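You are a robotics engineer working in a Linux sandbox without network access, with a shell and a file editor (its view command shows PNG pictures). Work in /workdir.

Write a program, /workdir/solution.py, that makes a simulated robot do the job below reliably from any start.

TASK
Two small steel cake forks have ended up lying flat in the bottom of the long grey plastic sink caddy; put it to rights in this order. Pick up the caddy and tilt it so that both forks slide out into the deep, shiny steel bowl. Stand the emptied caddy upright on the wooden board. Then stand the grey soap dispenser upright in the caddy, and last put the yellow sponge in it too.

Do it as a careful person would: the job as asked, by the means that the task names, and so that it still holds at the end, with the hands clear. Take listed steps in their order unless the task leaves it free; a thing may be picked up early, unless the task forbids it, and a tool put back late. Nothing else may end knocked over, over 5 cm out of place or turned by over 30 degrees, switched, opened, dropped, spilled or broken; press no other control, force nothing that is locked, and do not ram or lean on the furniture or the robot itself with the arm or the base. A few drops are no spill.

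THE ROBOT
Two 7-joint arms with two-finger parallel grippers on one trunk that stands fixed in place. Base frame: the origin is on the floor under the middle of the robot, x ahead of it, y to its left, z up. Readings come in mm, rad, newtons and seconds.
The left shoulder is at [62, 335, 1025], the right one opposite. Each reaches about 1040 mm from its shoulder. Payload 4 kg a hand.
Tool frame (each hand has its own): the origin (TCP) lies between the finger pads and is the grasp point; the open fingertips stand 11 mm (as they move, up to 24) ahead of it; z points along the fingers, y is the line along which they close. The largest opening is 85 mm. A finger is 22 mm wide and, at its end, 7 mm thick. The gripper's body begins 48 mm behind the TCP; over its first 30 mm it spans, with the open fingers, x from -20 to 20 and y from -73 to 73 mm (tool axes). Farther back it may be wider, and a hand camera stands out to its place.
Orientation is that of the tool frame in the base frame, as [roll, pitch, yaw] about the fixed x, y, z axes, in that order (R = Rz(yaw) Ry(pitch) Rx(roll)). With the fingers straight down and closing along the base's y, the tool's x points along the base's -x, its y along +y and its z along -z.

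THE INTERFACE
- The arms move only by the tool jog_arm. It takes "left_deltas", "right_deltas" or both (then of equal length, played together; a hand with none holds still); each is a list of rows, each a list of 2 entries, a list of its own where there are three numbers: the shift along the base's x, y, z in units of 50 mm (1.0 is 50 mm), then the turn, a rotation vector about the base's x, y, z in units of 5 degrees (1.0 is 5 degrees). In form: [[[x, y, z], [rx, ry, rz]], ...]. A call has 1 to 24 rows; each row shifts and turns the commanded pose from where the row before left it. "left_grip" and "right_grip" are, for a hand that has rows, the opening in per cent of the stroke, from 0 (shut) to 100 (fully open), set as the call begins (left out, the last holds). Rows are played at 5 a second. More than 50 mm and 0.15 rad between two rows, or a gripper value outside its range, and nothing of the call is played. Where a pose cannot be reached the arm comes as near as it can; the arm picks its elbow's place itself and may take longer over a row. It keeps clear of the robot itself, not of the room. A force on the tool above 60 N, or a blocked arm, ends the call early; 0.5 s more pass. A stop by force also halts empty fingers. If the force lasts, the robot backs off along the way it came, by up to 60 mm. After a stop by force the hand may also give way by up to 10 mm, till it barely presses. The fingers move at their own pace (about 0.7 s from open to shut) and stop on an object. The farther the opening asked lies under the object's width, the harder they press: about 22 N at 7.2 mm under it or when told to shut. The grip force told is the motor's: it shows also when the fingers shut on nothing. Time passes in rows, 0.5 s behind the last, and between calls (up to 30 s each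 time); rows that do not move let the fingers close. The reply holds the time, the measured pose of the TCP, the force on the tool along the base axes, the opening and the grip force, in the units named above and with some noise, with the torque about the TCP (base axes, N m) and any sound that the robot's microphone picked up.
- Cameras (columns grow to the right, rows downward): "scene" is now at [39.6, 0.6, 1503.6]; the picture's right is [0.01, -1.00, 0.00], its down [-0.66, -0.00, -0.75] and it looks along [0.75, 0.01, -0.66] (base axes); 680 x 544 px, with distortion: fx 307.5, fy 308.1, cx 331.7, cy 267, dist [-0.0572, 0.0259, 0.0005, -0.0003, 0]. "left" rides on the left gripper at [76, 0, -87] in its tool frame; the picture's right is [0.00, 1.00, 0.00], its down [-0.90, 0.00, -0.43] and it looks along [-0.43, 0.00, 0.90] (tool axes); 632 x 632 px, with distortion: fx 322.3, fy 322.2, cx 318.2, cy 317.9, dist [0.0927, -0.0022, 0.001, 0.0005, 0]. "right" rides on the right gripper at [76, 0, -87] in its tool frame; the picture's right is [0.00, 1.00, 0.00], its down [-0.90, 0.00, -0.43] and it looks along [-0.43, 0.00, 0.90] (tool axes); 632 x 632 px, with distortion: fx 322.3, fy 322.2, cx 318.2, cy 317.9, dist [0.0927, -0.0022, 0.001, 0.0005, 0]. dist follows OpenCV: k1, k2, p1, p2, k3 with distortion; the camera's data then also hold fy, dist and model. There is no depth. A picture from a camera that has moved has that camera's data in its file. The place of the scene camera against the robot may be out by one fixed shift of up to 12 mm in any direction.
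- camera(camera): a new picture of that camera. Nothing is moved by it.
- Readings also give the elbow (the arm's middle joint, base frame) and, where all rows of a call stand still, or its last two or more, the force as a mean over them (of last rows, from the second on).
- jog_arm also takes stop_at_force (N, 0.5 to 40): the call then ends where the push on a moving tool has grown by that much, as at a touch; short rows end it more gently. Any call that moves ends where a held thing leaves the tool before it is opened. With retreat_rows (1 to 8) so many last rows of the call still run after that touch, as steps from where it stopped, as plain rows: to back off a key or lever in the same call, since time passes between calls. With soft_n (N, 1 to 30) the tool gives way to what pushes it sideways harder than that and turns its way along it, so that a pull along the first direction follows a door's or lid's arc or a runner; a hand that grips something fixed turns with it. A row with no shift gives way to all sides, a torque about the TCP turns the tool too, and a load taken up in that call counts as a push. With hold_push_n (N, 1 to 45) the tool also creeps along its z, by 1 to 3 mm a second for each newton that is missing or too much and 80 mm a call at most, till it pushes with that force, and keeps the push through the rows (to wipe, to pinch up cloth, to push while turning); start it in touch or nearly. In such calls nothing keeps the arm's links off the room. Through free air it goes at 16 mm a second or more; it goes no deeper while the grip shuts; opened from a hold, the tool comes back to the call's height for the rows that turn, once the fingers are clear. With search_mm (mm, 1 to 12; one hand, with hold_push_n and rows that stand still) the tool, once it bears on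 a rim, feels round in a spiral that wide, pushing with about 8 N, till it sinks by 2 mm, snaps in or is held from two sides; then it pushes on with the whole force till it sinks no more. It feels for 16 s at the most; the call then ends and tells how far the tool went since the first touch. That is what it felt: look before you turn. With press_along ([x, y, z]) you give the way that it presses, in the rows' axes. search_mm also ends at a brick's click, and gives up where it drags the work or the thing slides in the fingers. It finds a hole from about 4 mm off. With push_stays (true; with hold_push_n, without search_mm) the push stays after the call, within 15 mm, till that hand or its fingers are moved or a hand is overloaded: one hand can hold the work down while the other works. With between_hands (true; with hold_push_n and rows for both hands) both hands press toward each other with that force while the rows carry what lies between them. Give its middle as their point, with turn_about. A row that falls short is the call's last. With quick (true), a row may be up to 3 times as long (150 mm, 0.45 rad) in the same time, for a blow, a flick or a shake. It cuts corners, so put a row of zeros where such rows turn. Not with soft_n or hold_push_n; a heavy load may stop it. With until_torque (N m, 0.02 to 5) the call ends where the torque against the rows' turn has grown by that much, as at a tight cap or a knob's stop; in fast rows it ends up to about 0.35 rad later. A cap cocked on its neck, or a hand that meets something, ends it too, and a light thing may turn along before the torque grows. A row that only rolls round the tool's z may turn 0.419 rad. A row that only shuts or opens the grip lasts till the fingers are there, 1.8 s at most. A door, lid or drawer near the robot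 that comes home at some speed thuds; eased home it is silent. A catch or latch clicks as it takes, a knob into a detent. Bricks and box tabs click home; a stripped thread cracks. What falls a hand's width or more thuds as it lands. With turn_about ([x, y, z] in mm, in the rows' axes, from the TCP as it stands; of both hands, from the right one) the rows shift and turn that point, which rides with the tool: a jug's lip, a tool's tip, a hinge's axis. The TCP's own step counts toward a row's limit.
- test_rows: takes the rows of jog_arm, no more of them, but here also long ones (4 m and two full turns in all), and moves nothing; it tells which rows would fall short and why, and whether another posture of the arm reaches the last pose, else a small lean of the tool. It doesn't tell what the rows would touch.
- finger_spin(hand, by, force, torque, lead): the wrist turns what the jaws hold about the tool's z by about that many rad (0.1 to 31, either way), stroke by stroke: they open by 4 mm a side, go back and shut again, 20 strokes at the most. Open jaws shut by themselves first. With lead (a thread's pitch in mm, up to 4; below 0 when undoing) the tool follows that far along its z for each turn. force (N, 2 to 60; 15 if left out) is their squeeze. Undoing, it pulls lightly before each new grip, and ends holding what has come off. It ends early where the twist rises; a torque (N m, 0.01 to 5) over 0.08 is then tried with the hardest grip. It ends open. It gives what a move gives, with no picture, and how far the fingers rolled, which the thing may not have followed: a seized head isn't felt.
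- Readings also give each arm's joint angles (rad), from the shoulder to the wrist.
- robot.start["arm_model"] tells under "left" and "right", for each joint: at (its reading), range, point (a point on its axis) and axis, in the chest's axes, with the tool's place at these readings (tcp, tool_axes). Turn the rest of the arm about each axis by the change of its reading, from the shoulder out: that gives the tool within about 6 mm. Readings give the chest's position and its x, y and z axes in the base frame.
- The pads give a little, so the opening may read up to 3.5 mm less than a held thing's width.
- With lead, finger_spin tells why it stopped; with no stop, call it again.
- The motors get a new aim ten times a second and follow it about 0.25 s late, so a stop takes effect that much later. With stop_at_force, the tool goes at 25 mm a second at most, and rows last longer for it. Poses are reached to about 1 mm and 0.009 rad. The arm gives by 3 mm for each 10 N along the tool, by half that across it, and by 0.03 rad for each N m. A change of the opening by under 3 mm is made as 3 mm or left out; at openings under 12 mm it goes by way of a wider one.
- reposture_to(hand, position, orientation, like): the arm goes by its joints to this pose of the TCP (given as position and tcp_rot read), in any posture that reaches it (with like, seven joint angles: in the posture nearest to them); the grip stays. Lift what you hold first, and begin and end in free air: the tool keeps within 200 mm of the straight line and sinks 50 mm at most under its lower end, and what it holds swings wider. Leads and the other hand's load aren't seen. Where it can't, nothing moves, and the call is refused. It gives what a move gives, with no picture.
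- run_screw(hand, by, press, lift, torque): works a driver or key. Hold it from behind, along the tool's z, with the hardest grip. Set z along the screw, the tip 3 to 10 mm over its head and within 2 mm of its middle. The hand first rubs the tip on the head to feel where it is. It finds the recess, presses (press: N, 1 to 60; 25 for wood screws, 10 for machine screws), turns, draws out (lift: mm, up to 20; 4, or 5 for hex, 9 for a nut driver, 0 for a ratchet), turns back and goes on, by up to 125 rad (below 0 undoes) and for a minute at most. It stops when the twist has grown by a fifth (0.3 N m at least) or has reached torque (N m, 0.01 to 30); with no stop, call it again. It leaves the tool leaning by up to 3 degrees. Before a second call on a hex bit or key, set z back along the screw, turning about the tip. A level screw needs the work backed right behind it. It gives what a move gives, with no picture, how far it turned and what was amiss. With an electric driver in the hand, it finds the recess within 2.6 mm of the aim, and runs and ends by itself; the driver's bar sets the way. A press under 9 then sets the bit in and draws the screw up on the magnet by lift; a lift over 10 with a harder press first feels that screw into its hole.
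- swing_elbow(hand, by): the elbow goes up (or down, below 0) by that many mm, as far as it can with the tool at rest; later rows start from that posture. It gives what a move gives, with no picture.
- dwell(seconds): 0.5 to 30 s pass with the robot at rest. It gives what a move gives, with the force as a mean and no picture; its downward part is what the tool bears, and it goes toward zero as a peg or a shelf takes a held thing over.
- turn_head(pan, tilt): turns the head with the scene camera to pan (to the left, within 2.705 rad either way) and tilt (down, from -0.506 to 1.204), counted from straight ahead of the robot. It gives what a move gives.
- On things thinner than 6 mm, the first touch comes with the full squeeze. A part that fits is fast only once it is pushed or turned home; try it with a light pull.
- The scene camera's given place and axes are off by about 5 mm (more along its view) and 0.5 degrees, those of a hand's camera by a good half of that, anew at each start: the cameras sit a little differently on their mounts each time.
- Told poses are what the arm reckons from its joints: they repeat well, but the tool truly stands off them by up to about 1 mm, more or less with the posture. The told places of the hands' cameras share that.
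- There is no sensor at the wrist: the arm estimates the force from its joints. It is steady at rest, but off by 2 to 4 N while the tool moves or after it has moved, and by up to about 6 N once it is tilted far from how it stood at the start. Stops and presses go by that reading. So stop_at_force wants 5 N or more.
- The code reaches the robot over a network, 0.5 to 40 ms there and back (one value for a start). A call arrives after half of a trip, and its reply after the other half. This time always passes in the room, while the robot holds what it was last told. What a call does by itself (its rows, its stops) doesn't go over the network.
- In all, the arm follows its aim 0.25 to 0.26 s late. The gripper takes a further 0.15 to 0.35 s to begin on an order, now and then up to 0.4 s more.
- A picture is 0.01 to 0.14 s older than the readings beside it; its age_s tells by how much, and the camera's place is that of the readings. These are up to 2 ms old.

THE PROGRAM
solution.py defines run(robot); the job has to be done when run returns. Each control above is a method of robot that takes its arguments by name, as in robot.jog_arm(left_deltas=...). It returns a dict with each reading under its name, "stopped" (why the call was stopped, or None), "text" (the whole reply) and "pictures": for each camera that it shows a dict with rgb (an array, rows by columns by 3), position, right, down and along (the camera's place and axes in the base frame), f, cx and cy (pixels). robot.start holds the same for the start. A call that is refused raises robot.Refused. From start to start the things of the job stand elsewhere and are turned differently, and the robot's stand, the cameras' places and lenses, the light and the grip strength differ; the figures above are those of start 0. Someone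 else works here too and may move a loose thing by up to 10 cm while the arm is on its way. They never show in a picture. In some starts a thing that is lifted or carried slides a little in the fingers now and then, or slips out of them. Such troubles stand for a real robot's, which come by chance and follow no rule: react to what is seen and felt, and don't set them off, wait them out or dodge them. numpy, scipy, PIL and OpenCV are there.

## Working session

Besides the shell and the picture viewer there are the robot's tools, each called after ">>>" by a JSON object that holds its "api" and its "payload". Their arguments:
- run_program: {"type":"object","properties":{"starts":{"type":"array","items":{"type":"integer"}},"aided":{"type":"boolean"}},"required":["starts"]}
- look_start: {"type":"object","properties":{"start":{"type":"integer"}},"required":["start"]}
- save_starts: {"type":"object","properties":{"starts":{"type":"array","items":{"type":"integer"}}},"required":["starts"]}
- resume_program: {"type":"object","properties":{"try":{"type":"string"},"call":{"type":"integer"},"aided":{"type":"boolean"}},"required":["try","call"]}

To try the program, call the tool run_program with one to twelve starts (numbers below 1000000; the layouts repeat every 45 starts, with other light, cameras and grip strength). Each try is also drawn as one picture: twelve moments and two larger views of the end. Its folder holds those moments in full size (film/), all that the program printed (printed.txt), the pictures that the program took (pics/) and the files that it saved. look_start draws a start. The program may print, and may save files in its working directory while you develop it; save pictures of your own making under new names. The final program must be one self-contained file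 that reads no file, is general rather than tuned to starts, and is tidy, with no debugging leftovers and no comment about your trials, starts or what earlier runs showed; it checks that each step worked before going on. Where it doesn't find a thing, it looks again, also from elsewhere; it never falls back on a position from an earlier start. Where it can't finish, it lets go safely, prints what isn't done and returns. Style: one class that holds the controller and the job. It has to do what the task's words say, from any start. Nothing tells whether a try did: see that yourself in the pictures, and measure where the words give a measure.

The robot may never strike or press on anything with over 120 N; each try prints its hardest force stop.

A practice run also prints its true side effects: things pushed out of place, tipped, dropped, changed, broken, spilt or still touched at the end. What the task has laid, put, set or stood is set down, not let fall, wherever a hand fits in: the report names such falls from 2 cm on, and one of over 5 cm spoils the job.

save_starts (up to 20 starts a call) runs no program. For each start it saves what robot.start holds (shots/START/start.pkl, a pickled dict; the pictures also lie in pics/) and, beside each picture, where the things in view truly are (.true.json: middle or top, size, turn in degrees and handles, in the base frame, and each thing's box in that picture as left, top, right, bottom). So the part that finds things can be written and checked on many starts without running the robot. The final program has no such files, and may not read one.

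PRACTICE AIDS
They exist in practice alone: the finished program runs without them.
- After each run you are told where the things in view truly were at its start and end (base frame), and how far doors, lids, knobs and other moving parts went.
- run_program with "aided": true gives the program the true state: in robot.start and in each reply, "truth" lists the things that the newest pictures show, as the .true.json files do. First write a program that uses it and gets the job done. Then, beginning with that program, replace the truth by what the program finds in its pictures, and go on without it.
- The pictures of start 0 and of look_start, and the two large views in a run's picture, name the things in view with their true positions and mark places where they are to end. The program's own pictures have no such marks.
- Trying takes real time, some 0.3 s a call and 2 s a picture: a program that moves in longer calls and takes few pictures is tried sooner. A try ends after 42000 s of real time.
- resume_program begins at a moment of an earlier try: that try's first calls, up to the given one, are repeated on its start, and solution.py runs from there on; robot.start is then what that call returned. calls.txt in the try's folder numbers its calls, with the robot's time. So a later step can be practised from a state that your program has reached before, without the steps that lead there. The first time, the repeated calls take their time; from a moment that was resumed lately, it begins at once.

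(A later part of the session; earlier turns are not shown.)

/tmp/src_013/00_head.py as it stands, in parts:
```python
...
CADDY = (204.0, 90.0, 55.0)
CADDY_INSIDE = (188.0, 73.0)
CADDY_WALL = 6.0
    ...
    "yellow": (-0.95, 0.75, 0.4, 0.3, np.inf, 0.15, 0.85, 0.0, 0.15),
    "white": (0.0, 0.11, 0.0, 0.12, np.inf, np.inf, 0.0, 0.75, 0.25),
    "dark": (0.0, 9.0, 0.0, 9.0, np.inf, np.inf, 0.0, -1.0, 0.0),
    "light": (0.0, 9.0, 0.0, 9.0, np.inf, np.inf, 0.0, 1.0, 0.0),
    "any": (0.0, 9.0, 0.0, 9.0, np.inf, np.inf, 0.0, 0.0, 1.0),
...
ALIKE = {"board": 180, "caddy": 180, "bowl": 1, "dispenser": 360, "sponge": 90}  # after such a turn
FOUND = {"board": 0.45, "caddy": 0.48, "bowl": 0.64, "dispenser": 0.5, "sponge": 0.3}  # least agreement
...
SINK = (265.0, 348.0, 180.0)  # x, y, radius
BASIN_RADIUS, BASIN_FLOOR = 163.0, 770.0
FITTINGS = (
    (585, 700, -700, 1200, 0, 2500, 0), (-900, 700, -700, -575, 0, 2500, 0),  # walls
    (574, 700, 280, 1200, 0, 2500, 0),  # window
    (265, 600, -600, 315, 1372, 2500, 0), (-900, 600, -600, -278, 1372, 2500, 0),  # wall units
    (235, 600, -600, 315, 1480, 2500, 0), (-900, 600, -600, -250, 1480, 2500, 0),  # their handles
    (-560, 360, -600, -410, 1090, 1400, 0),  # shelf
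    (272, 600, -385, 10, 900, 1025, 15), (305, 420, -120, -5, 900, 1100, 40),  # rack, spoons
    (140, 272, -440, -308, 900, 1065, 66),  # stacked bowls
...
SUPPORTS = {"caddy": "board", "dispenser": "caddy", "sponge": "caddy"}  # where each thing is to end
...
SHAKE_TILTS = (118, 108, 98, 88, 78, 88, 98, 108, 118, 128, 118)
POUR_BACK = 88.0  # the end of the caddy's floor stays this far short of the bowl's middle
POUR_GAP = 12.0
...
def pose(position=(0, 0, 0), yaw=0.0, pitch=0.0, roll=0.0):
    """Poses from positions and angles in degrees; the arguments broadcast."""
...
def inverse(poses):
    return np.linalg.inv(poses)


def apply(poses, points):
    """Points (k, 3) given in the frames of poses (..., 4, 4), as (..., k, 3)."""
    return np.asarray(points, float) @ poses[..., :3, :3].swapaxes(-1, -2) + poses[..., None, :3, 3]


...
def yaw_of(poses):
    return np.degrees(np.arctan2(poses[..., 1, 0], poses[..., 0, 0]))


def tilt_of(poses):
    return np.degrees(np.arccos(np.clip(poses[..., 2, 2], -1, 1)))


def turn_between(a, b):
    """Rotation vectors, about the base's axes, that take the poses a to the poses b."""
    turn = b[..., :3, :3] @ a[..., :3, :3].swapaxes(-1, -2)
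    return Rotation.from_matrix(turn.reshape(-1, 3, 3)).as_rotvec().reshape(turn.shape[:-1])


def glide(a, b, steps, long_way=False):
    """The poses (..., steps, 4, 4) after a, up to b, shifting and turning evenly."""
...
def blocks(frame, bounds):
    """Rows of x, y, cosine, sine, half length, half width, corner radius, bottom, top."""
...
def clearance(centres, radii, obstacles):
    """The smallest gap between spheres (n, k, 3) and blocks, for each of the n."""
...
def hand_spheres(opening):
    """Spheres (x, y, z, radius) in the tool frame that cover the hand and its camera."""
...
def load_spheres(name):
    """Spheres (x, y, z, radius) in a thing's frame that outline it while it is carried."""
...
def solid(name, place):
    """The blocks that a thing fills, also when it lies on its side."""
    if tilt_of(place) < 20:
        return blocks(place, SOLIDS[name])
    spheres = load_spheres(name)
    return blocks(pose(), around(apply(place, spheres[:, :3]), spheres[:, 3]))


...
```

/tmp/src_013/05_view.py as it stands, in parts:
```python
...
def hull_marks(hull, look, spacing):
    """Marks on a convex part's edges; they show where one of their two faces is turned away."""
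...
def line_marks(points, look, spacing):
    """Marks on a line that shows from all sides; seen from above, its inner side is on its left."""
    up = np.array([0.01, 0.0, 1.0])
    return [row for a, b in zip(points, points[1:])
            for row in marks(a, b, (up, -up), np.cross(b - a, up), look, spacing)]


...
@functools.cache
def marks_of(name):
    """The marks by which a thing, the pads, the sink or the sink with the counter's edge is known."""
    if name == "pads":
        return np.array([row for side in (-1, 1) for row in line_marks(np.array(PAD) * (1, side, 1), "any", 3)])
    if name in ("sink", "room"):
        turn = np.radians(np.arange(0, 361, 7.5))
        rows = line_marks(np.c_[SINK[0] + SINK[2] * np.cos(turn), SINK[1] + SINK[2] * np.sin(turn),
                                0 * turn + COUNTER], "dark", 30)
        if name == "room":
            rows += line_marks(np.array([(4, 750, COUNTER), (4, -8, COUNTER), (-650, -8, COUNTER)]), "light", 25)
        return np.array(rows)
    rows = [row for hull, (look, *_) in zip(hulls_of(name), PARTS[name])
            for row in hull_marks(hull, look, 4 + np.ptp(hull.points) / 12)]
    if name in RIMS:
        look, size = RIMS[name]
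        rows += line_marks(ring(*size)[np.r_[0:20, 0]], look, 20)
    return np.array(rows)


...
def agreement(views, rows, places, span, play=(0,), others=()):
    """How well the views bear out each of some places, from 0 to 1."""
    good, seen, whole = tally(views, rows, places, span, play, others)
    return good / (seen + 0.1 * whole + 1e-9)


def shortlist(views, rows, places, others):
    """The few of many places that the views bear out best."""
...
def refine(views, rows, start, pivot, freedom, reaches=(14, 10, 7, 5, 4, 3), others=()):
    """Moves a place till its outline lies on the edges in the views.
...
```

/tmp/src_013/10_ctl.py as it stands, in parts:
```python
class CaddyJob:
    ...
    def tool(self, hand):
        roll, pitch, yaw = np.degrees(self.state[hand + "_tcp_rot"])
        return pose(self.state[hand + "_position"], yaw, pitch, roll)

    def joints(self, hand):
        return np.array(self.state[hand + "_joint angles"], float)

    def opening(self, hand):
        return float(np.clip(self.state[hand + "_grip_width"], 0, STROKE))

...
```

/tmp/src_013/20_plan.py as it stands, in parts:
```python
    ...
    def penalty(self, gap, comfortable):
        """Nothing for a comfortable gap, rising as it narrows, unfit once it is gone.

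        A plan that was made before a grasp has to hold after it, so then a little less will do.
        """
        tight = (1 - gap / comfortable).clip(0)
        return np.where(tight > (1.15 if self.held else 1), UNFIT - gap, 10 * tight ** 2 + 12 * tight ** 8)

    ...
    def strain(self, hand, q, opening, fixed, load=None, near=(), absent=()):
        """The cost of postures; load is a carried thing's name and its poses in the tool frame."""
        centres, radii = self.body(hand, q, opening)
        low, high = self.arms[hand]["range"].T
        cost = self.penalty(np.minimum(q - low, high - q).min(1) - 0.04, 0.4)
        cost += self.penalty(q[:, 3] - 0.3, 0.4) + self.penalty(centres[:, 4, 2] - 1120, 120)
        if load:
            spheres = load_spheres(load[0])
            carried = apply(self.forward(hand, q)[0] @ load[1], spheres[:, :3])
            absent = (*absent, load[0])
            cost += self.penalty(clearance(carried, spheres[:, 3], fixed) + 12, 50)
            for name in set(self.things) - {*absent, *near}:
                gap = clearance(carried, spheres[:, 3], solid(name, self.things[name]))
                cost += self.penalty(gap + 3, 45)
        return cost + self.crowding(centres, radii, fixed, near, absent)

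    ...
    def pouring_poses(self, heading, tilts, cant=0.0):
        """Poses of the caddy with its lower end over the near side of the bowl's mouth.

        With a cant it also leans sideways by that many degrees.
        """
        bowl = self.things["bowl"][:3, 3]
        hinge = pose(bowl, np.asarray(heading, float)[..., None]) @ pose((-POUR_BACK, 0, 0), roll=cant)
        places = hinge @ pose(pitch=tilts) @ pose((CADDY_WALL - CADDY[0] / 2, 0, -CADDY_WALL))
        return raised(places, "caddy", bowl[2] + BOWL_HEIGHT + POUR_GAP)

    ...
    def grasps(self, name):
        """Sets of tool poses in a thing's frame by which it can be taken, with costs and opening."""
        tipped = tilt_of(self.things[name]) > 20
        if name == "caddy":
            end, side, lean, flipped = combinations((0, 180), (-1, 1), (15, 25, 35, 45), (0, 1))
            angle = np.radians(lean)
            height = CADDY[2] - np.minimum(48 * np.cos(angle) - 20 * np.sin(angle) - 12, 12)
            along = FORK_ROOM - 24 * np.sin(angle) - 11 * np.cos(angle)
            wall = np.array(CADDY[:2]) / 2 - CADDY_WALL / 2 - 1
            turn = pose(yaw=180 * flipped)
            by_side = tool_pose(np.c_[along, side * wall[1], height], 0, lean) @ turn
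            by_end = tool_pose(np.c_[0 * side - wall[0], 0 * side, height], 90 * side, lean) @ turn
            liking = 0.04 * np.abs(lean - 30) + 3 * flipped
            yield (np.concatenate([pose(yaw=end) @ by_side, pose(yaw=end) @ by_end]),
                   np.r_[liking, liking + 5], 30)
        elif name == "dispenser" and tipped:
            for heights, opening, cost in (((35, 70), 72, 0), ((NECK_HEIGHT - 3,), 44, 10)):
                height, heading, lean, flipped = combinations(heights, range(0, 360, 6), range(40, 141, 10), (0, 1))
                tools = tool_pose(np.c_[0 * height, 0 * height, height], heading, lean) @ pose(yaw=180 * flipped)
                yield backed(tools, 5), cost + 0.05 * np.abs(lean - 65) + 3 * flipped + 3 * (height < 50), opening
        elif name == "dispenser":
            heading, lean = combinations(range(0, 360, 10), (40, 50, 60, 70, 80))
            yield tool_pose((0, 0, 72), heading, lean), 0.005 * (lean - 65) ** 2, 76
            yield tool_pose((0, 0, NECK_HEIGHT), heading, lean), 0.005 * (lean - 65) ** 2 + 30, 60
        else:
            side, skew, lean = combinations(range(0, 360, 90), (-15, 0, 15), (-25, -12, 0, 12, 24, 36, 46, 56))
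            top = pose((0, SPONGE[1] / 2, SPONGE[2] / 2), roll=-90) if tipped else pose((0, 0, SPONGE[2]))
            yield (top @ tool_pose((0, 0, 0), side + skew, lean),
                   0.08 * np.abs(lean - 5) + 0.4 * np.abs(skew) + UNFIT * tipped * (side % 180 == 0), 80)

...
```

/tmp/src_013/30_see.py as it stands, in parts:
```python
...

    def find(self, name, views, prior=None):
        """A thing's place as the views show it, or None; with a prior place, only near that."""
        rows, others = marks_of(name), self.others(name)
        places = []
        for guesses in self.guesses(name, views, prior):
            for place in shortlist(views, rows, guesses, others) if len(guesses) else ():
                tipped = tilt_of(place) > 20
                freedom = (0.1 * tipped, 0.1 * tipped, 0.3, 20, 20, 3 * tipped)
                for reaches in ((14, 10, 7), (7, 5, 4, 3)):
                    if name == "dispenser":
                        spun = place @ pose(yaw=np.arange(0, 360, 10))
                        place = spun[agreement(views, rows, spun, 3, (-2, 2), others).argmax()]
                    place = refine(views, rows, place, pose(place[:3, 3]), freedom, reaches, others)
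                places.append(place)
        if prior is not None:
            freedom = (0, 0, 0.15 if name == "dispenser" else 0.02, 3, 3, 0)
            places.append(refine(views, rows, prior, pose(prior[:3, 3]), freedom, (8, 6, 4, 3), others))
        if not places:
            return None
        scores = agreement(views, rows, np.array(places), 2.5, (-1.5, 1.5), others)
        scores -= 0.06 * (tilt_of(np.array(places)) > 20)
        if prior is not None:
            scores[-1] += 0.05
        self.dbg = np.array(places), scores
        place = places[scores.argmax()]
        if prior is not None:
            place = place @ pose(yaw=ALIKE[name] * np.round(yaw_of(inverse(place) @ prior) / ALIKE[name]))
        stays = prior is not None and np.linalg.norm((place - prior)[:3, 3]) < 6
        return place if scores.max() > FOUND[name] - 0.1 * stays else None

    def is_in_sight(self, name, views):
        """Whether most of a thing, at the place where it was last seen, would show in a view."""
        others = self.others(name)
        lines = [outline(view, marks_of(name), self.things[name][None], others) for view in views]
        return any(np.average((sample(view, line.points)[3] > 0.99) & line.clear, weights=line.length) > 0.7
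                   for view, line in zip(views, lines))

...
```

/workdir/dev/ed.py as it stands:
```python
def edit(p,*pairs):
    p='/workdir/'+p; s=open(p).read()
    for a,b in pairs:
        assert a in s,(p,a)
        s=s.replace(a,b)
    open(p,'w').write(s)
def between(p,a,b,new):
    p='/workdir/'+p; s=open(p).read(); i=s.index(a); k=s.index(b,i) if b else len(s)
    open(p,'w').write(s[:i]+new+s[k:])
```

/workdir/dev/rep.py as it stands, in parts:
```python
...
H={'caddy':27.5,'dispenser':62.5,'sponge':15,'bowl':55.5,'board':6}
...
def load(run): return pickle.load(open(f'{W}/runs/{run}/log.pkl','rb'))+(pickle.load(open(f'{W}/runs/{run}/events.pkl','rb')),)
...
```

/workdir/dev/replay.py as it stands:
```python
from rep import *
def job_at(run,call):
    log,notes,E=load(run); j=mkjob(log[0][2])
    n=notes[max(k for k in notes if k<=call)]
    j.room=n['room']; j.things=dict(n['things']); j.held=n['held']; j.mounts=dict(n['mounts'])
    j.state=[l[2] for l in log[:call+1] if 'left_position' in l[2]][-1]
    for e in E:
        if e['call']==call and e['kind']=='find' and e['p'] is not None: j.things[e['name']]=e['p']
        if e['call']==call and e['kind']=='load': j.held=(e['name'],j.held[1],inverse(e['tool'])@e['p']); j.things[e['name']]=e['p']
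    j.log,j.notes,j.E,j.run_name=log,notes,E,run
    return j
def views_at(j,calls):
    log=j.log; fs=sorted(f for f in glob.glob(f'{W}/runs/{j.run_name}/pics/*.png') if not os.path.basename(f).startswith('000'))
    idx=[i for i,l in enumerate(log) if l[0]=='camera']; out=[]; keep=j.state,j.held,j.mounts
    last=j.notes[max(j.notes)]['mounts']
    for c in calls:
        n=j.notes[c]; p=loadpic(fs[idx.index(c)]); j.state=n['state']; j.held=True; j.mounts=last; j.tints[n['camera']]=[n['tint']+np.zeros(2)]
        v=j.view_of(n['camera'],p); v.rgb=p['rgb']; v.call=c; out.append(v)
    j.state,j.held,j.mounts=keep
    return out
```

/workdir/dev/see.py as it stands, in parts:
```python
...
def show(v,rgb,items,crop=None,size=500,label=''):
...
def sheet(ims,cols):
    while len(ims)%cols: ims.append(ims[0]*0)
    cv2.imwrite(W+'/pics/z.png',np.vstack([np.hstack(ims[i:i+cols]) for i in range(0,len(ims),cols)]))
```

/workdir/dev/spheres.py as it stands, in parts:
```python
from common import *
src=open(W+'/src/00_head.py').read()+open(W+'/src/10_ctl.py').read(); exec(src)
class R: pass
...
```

View /workdir/pics/z.png

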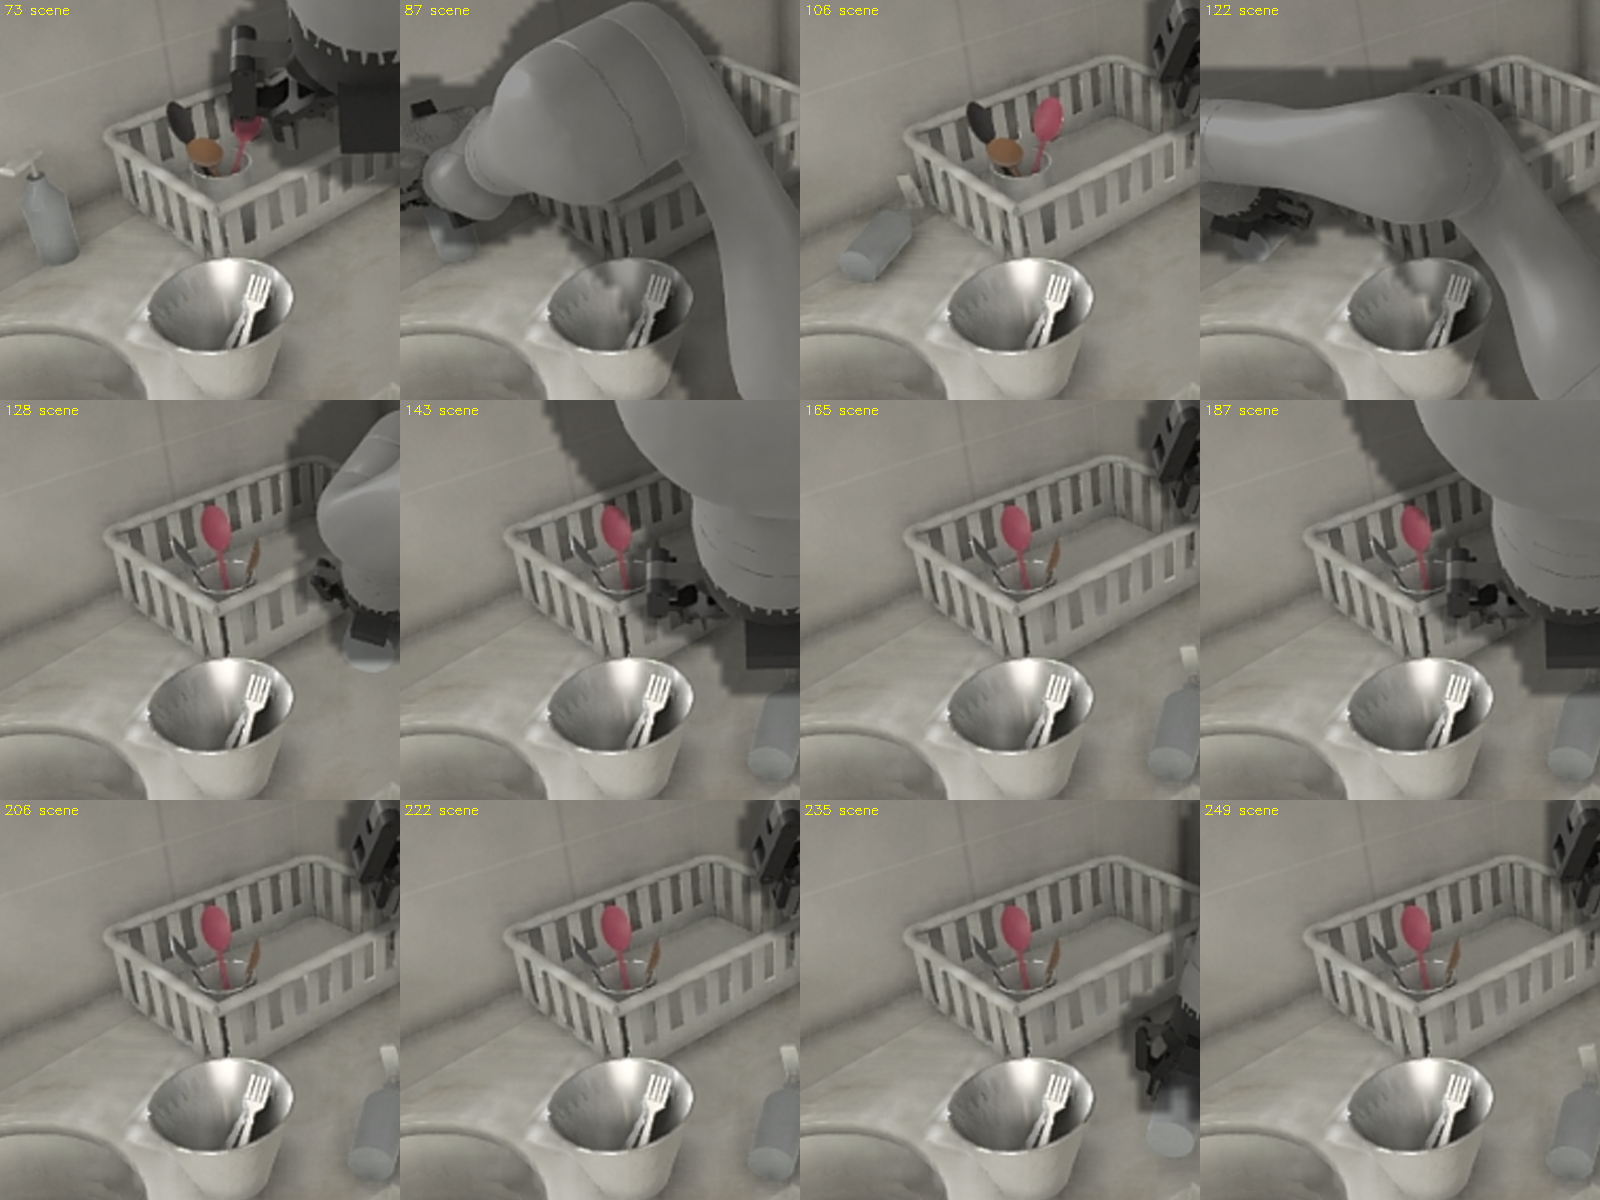

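```bash
cd /workdir/dev; export OMP_NUM_THREADS=1; cat > t_clear.py <<'E'
from replay import *
import re
def path_of(j,i,h):
    prev=[l[2] for l in j.log[:i] if 'left_position' in l[2]][-1]; j.state=prev; T=j.tool(h); q=j.joints(h); out=[]
    for s,r in j.log[i][1][h+'_deltas']:
        T2=T.copy(); T2[:3,3]+=50*np.array(s); T2[:3,:3]=Rotation.from_rotvec(np.radians(5*np.array(r))).as_matrix()@T[:3,:3]; out+=list(glide(T,T2,2)); T=T2
    return q,np.array(out)
NF=['wall','wall2','window','unit','unit2','handle','handle2','shelf','rack','spoons','bowls','glasses','glass','jug','cup','tap','tap2','spout','lever','lever2','plant','cloth','hob','pot']
for r in sorted(glob.glob(W+'/runs/*')):
    run=os.path.basename(r)
    if not re.match(sys.argv[1],run): continue
    log,notes,E=load(run); res=[]
    for i,l in enumerate(log):
        if l[0]!='jog_arm' or len(l[1].get('left_deltas',l[1].get('right_deltas')))<5: continue
        j=job_at(run,i-1) if 0 else None
    j=job_at(run,len(log)-1); fit=blocks(j.room,FITTINGS); held=None; hs={}
    for i,l in enumerate(log):
        if i in notes: held=notes[i]['held']; things=notes[i]['things']
        for e in E:
            if e['call']==i and e['kind']=='load': held=(e['name'],held[1],inverse(e['tool'])@e['p'])
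        if l[0]!='jog_arm': continue
        if any(k.endswith('_grip') for k in l[1]): held=None
        if not held or held[1]+'_deltas' not in l[1]: continue
        q,P=path_of(j,i,held[1]); sp=load_spheres(held[0]); C=apply(P@held[2],sp[:,:3]); H=hand_spheres(j.opening(held[1])); D=apply(P,H[:,:3])
        obs=[(NF[k],fit[k:k+1]) for k in range(len(fit))]+[(n,solid(n,p)) for n,p in things.items() if n!=held[0] and n!=SUPPORTS[held[0]] and not(held[0]=='sponge' and n in('dispenser','board')) and n!='board']
        for who,X,R in(('load',C,sp[:,3]),('hand',D,H[:,3])):
            for n,o in obs:
                g=clearance(X,R,o)
                if g.min()<float(sys.argv[2]) and g.min()<g[0]-2: res.append(f'{i}:{held[0][:4]} {who}-{n} {g.min():.0f}')
    print(run,' | '.join(res))
E
python t_clear.py '01[123]' 14
```

```text
011_start0 38:cadd load-bowl 14 | 43:cadd load-bowl 13 | 48:cadd load-bowl 12
011_start1 37:cadd load-bowl 13 | 42:cadd load-bowl 13
011_start10 39:cadd load-bowl 13 | 44:cadd load-bowl 13
011_start13 40:cadd load-bowl 13
012_start47 42:cadd load-bowl 12 | 47:cadd load-bowl 13
012_start48 35:cadd load-bowl 13 | 40:cadd load-bowl 13 | 45:cadd load-bowl 12
012_start49 37:cadd load-bowl 13 | 42:cadd load-bowl 13
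012_start50 38:cadd load-bowl 13 | 44:cadd load-bowl 13
012_start51 38:cadd load-bowl 11 | 43:cadd load-bowl 13
012_start52 42:cadd load-bowl 13 | 47:cadd load-bowl 13
012_start53 38:cadd load-bowl 14 | 44:cadd load-bowl 13 | 49:cadd load-bowl 12
012_start54 40:cadd load-bowl 13 | 45:cadd load-bowl 13 | 140:disp load-rack 9
012_start56 41:cadd load-bowl 13 | 46:cadd load-bowl 13
012_start57 40:cadd load-bowl 12 | 45:cadd load-bowl 13
013_start59 37:cadd load-bowl 13 | 42:cadd load-bowl 13 | 126:disp hand-unit 3 | 127:disp load-spoons -8
013_start60 42:cadd load-bowl 13 | 47:cadd load-bowl 13 | 69:cadd hand-glass 14
013_start61 38:cadd load-bowl 12 | 43:cadd load-bowl 13
013_start62 42:cadd load-bowl 13 | 47:cadd load-bowl 13
013_start63 38:cadd load-bowl 13 | 43:cadd load-bowl 13 | 141:spon hand-unit2 8
013_start64 44:cadd load-bowl 13
013_start65 49:cadd load-bowl 13
013_start66 45:cadd load-bowl 13
013_start67 38:cadd load-bowl 13 | 43:cadd load-bowl 13
013_start68 39:cadd load-bowl 10 | 44:cadd load-bowl 13
013_start69 34:cadd load-bowl 12 | 39:cadd load-bowl 13
```

```bash
cd /workdir/dev; export OMP_NUM_THREADS=1; python - <<'E'
from replay import *
j=job_at('013_start59',317); ims=[]; ref=[e for e in j.E if e['kind']=='find' and e['name']=='dispenser' and e['call']==224][0]['p']
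for e in j.E:
    if e['kind']=='find' and e['name']=='dispenser' and e['call'] in(154,156,176,178,197,213,231,258):
        v=views_at(j,e['views'])[0]; P,s=e['dbg']; b=P[s.argmax()]
        print(e['call'],s.round(2),tilt_of(P).round(), tilt_of(e['prior']).round())
        ims.append(show(v,v.rgb,[(marks_of('dispenser'),ref,(0,255,0)),(marks_of('dispenser'),b,(0,0,255))],None,400,f"{e['call']} {s.max():.2f}"))
sheet(ims,4)
E
```

```text
154 [0.44 0.35 0.3  0.53 0.36 0.46 0.45] [ 0.  0.  0. 97. 94. 87. 85.] 85.0
156 [0.41 0.35 0.3  0.44 0.39 0.31 0.26] [ 0.  0.  0. 92. 89. 88. 97.] 97.0
176 [0.36 0.32 0.27 0.63 0.44 0.31 0.65] [ 0.  0.  0. 92. 90. 85. 85.] 85.0
178 [0.53 0.41 0.34 0.58 0.47 0.33 0.56] [  0.   0.   0.  93.  89. 100.  85.] 85.0
197 [0.48 0.33 0.32 0.39 0.4  0.34 0.41] [ 0.  0.  0. 91. 91. 89. 85.] 85.0
213 [0.38 0.37 0.41 0.42 0.27 0.45 0.39] [ 0.  0.  0. 91. 90. 92. 85.] 85.0
231 [0.36 0.32 0.27 0.55 0.45 0.54 0.57] [ 0.  0.  0. 86. 90. 86. 85.] 85.0
258 [0.2  0.31 0.22 0.44 0.51 0.38 0.52] [  0.   0.   0.  96.  83. 100.  85.] 85.0
```

View /workdir/pics/z.png

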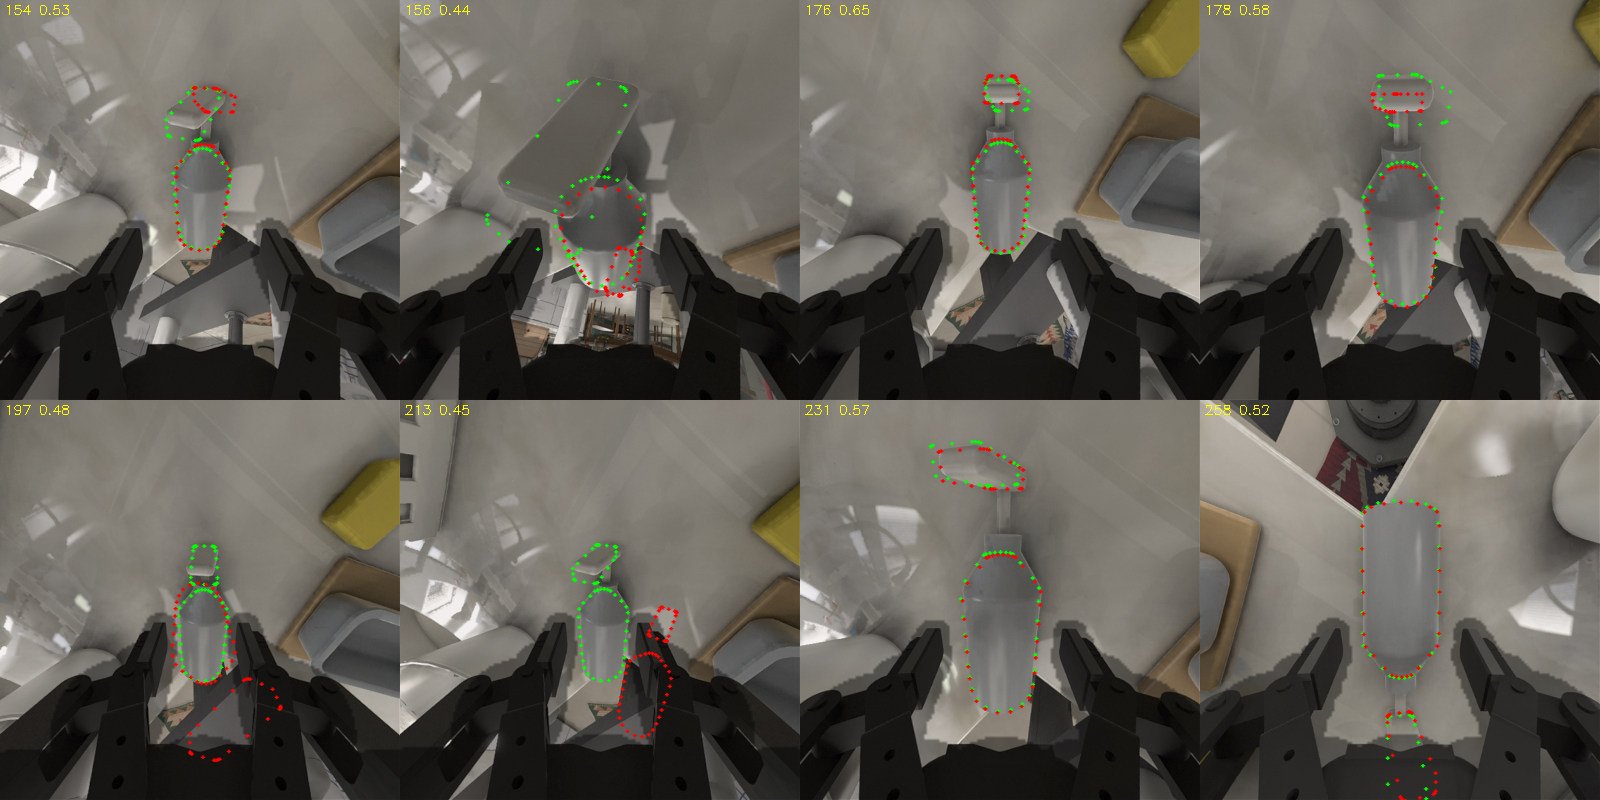

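```bash
cd /workdir/dev; export OMP_NUM_THREADS=1; python - <<'E'
from replay import *
j=job_at('013_start68',190); cs=[c for c in range(110,195) if j.log[c][0]=='camera']; print([(c,j.log[c][1]['camera'][0]) for c in cs])
def circ(r,z): return np.array(line_marks(np.c_[SINK[0]+r*np.cos(np.radians(np.arange(0,361,7.5))),SINK[1]+r*np.sin(np.radians(np.arange(0,361,7.5))),np.full(49,z)],'any',30))
V=views_at(j,[113,116,130,139,148,157][:0]+[113,116,130]+[c for c in cs if c>134][:1])
sheet([show(v,v.rgb,[(circ(180,900),j.room,(0,255,0)),(circ(163,749),j.room,(0,0,255)),(circ(135,749),j.room,(255,0,0))],(apply(j.room,[(265,348,800)])[0],560),700,f'{v.call} {v.camera}') for v in V],2)
E
```

```text
[(113, 'l'), (116, 's'), (117, 'l'), (118, 'r'), (121, 'l'), (125, 'r'), (130, 'l'), (138, 'l'), (141, 's'), (142, 'l'), (143, 'r'), (147, 'l'), (150, 's'), (151, 'l'), (152, 'r'), (156, 'l'), (160, 's'), (161, 'l'), (162, 'r'), (165, 'l'), (169, 's'), (170, 'l'), (171, 'r'), (174, 'l'), (177, 's'), (178, 'l'), (179, 'r'), (182, 'l'), (185, 's'), (186, 'l'), (187, 'r'), (190, 'l'), (193, 's'), (194, 'l')]
```

View /workdir/pics/z.png

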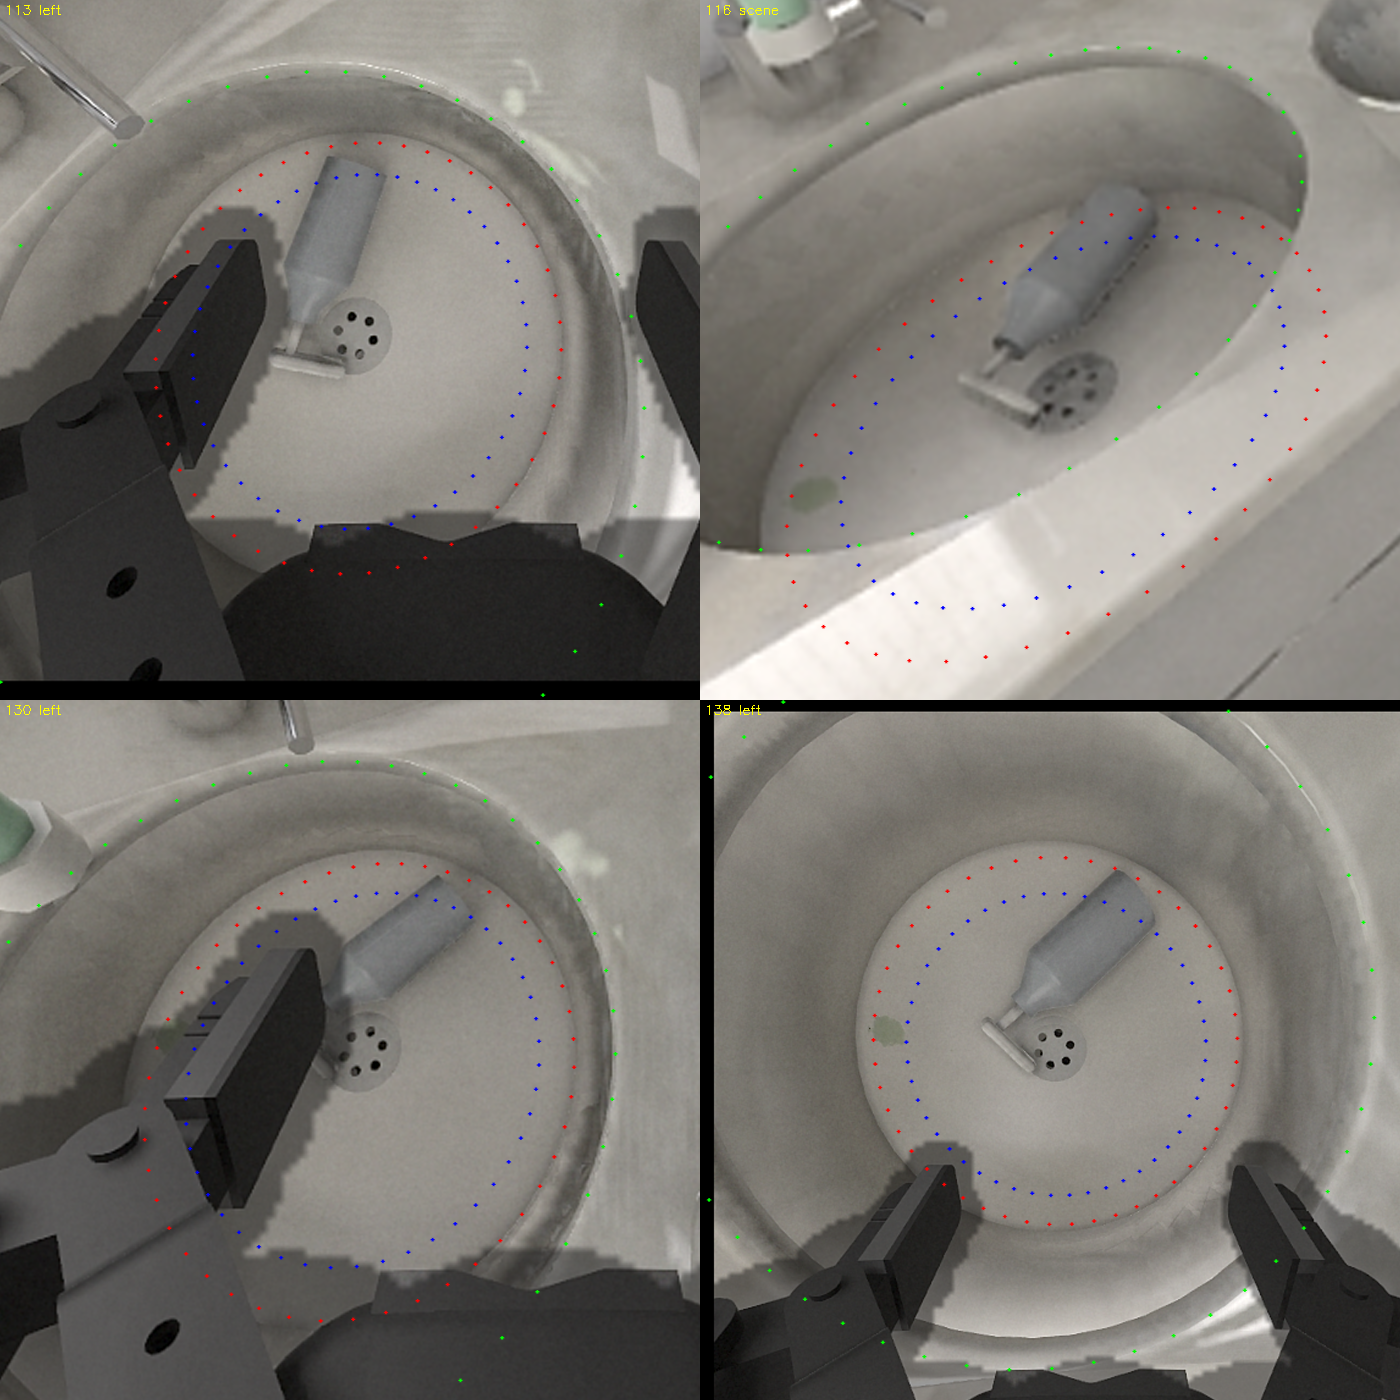

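```bash
cd /workdir/dev; export OMP_NUM_THREADS=1; python - <<'E'
from ed import *
edit('src/00_head.py',
('BASIN_RADIUS, BASIN_FLOOR = 163.0, 770.0','BASIN_RADIUS, BASIN_FLOOR = 168.0, 749.0'),
('(305, 420, -120, -5, 900, 1100, 40)','(298, 426, -126, 3, 900, 1106, 40)'),
('''POUR_BACK = 88.0  # the end of the caddy's floor stays this far short of the bowl's middle''',
 '''POUR_BACK = 55.0  # the caddy's lip stays this far short of the bowl's middle: forks topple far over it'''),
('''    "white": (0.0, 0.11, 0.0, 0.12, np.inf, np.inf, 0.0, 0.75, 0.25),
''','''    "white": (0.0, 0.11, 0.0, 0.12, np.inf, np.inf, 0.0, 0.75, 0.25),
    "shaded": (0.0, 0.11, 0.0, 0.12, np.inf, np.inf, 0.0, 0.15, 0.75),
'''))
edit('src/05_view.py',
('def marks_of(name):\n    """The marks by which a thing, the pads, the sink or the sink with the counter\'s edge is known."""',
 'def marks_of(name, tipped=False):\n    """The marks by which a thing, the pads, the sink or the sink with the counter\'s edge is known."""'),
('for row in hull_marks(hull, look, 4 + np.ptp(hull.points) / 12)]','for row in hull_marks(hull, "shaded" if tipped and look == "white" else look,\n                                  4 + np.ptp(hull.points) / 12)]'))
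between('src/30_see.py','    def find(self','    def is_in_sight','''    def find(self, name, views, prior=None):
        """A thing's place as the views show it, or None; with a prior place, only near that."""
        others, places = self.others(name), []
        for tipped, guesses in enumerate(self.guesses(name, views, prior)):
            rows = marks_of(name, tipped)
            for place in shortlist(views, rows, guesses, others) if len(guesses) else ():
                for reaches in ((14, 10, 7), (7, 5, 4, 3)):
                    if name == "dispenser":
                        spun = place @ pose(yaw=np.arange(0, 360, 10))
                        place = spun[agreement(views, rows, spun, 3, (-2, 2), others).argmax()]
                    place = refine(views, rows, place, pose(place[:3, 3]), (0, 0, 0.3, 20, 20, tipped),
                                   reaches, others)
                places.append(place)
        if prior is not None:
            freedom = (0, 0, 0.15 if name == "dispenser" else 0.02, 3, 3, 0)
            places.append(refine(views, marks_of(name, is_tipped(prior)), prior, pose(prior[:3, 3]), freedom,
                                 (8, 6, 4, 3), others))
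        if not places:
            return None
        scores = np.array([agreement(views, marks_of(name, is_tipped(place)), place[None], 2.5, (-1.5, 1.5), others)[0]
                           - 0.06 * is_tipped(place) for place in places])
        if prior is not None:
            scores[-1] += 0.05
        self.dbg = np.array(places), scores
        place = places[scores.argmax()]
        if prior is not None and not is_tipped(place):
            place = place @ pose(yaw=ALIKE[name] * np.round(yaw_of(inverse(place) @ prior) / ALIKE[name]))
        stays = prior is not None and np.linalg.norm((place - prior)[:3, 3]) < 6
        return place if scores.max() > FOUND[name] - 0.1 * stays else None

''')
edit('src/00_head.py',('''def turn_between(a, b):''','''def is_tipped(place):
    return bool(tilt_of(place) > 20)


def turn_between(a, b):'''),('    if tilt_of(place) < 20:\n','    if not is_tipped(place):\n'))
edit('src/20_plan.py',('tipped = tilt_of(self.things[name]) > 20','tipped = is_tipped(self.things[name])'),
('''        hinge = pose(bowl, np.asarray(heading, float)[..., None]) @ pose((-POUR_BACK, 0, 0), roll=cant)
        places = hinge @ pose(pitch=tilts) @ pose((CADDY_WALL - CADDY[0] / 2, 0, -CADDY_WALL))
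''','''        lip = pose(bowl, np.asarray(heading, float)[..., None]) @ pose((-POUR_BACK, 0, 0), roll=cant)
        places = lip @ pose(pitch=tilts) @ pose((-CADDY_INSIDE[0] / 2, 0, -CADDY[2]))
'''),
('''            cost += self.penalty(clearance(carried, spheres[:, 3], fixed) + 12, 50)
''','''            standing = apply(self.things[load[0]], spheres[:, :3])[None]
            leeway = (4 - clearance(standing, spheres[:, 3], fixed)).clip(0)
            cost += self.penalty(clearance(carried, spheres[:, 3], fixed) + leeway, 40)
'''))
E
cat t_nop.py t_all.py t_rep.py | head -70
```

```text
from t_survey import *
H={'caddy':27.5,'dispenser':62.5,'sponge':15,'bowl':55.5,'board':6}
OUT=[]
for run in RUNS[int(sys.argv[1])::2]:
    j,G,out0=surveyed(run); T0=list(truth(j.s%45).values())
    for name in PARTS:
        P,S=j.info[name]; C=apply(P,[(0,0,H[name])])[:,0]; c=apply(true_place(name,T0),[(0,0,H[name])])[0]; d=np.linalg.norm(C-c,axis=1)
        OUT.append(dict(run=run,i=0,kd='survey',name=name,e=C[S.argmax()]-c,s=S.max(),sfalse=S[d>25].max(initial=0)))
    n_err=0
    for j,kd,out,n in G:
        if kd not in('inspect','errand','locate'): continue
        n_err+=kd=='errand'
        if kd=='errand' and n_err>2: continue
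        views=[o[0] for o in out]; T=[t for o in out[::-1] for t in o[2]]
        for name in ('caddy','dispenser'):
            t=[t for t in T if t['name']==NAMES[name] and 'centre' in t]
            if not t: continue
            c=np.array(t[0]['centre']); prior=j.things.pop(name,None); j.dbg=None; j.find(name,views)
            if j.dbg is not None:
                P,S=j.dbg; C=apply(P,[(0,0,H[name])])[:,0]; d=np.linalg.norm(C-c,axis=1)
                OUT.append(dict(run=run,i=out[0][3],kd=kd,name=name,e=C[S.argmax()]-c,s=S.max(),sfalse=S[d>25].max(initial=0)))
            if prior is not None: j.things[name]=prior
    pickle.dump(OUT,open(f'/tmp/all{sys.argv[1]}.pkl','wb'))
from t_survey import *
def centre(name,T):
    for t in T:
        if t['name']==NAMES[name] and 'centre' in t: return np.array(t['centre']),t
    return None,None
H={'caddy':27.5,'dispenser':62.5,'sponge':15,'bowl':55.5,'board':6}
OUT=[]
for run in RUNS[int(sys.argv[1])::2]:
    j,G,_=surveyed(run); room=j.room
    for j,kd,out,n in G:
        views=[o[0] for o in out]; T=[t for o in out[::-1] for t in o[2]]; cam=out[0][4]
        if j.held:
            c,t=centre(j.held[0],T); j.things[j.held[0]]=j.tool(j.held[1])@j.held[2]
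        if kd=='close_on': names=[min(HOLDS,key=lambda k:abs(HOLDS[k].wide-j.opening(cam)))]
        elif kd in('pour','deliver'): names=['bowl' if kd=='pour' else 'board' if j.held[0]=='caddy' else 'caddy']
        elif kd in('inspect','errand','locate'): names=list(PARTS)
        elif kd=='measure_load':
            name,hand,grip=j.held; p=j.tool(hand)@j.measure_load(views); p0=j.tool(hand)@grip
            if c is not None:
                R=j.tool(hand)[:3,:3]
                OUT.append(dict(run=run,i=out[0][3],kd=kd,name=name,e=(apply(p,[(0,0,H[name])])[0]-c)@R,e0=(apply(p0,[(0,0,H[name])])[0]-c)@R,tilt=(tilt_of(p),tilt_of(p0),t.get('tilt')),s=agreement(views,marks_of(name),p[None],2.5,(-1.5,1.5))[0],p=p))
            continue
        else: continue
        for name in names:
            prior=j.things.pop(name,None); c,t=centre(name,T); rec=dict(run=run,i=out[0][3],kd=kd,name=name)
            j.dbg=None; p=j.find(name,views,prior)
            if j.dbg is not None:
                P,S=j.dbg; b=P[S.argmax()]; C=apply(P,[(0,0,H[name])])[:,0]
                if c is None and prior is not None: c=apply(prior,[(0,0,H[name])])[0]; rec['unseen']=1
                if c is not None:
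                    d=np.linalg.norm(C-c,axis=1); tp=true_place(name,T)
                    rec.update(e=C[S.argmax()]-c,s=S.max(),sfalse=S[d>25].max(initial=0),yaw=err(name,b,tp)[1] if tp is not None else 0,p=b,isprior=S.argmax()==len(S)-1)
            OUT.append(rec)
            if prior is not None: j.things[name]=prior
    pickle.dump(OUT,open(f'/tmp/all{sys.argv[1]}.pkl','wb'))
from see import *
O=sum([pickle.load(open(f'/tmp/all{k}.pkl','rb')) for k in(0,1)],[])
for kd,name in sorted({(o['kd'],o['name']) for o in O}):
    R=[o for o in O if (o['kd'],o['name'])==(kd,name) and 'e' in o]
    if not R: continue
    e=np.linalg.norm([o['e'] for o in R],axis=1); s=np.array([o['s'] for o in R])
    if kd=='measure_load':
        print(kd,name,len(R),'err',np.percentile(e,(50,90,100)).round(1),'before',np.percentile(np.linalg.norm([o['e0'] for o in R],axis=1),(50,90,100)).round(1),'s',np.percentile(s,(0,10,50)).round(2),[(R[k]['run'],R[k]['i']) for k in np.argsort(-e)[:3]])
    else:
        ok=s>FOUND[name]
        print(kd,name,len(R),'found',ok.sum(),'err',np.percentile(e[ok],(50,90,100)).round(1) if ok.any() else '','s',np.percentile(s,(0,10,50)).round(2),'false',max(o['sfalse'] for o in R).round(2),[(R[k]['run'],R[k]['i']) for k in np.flatnonzero(ok&(e>9))[:3]],'miss',[(R[k]['run'],R[k]['i']) for k in np.flatnonzero(~ok)[:3]])
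```

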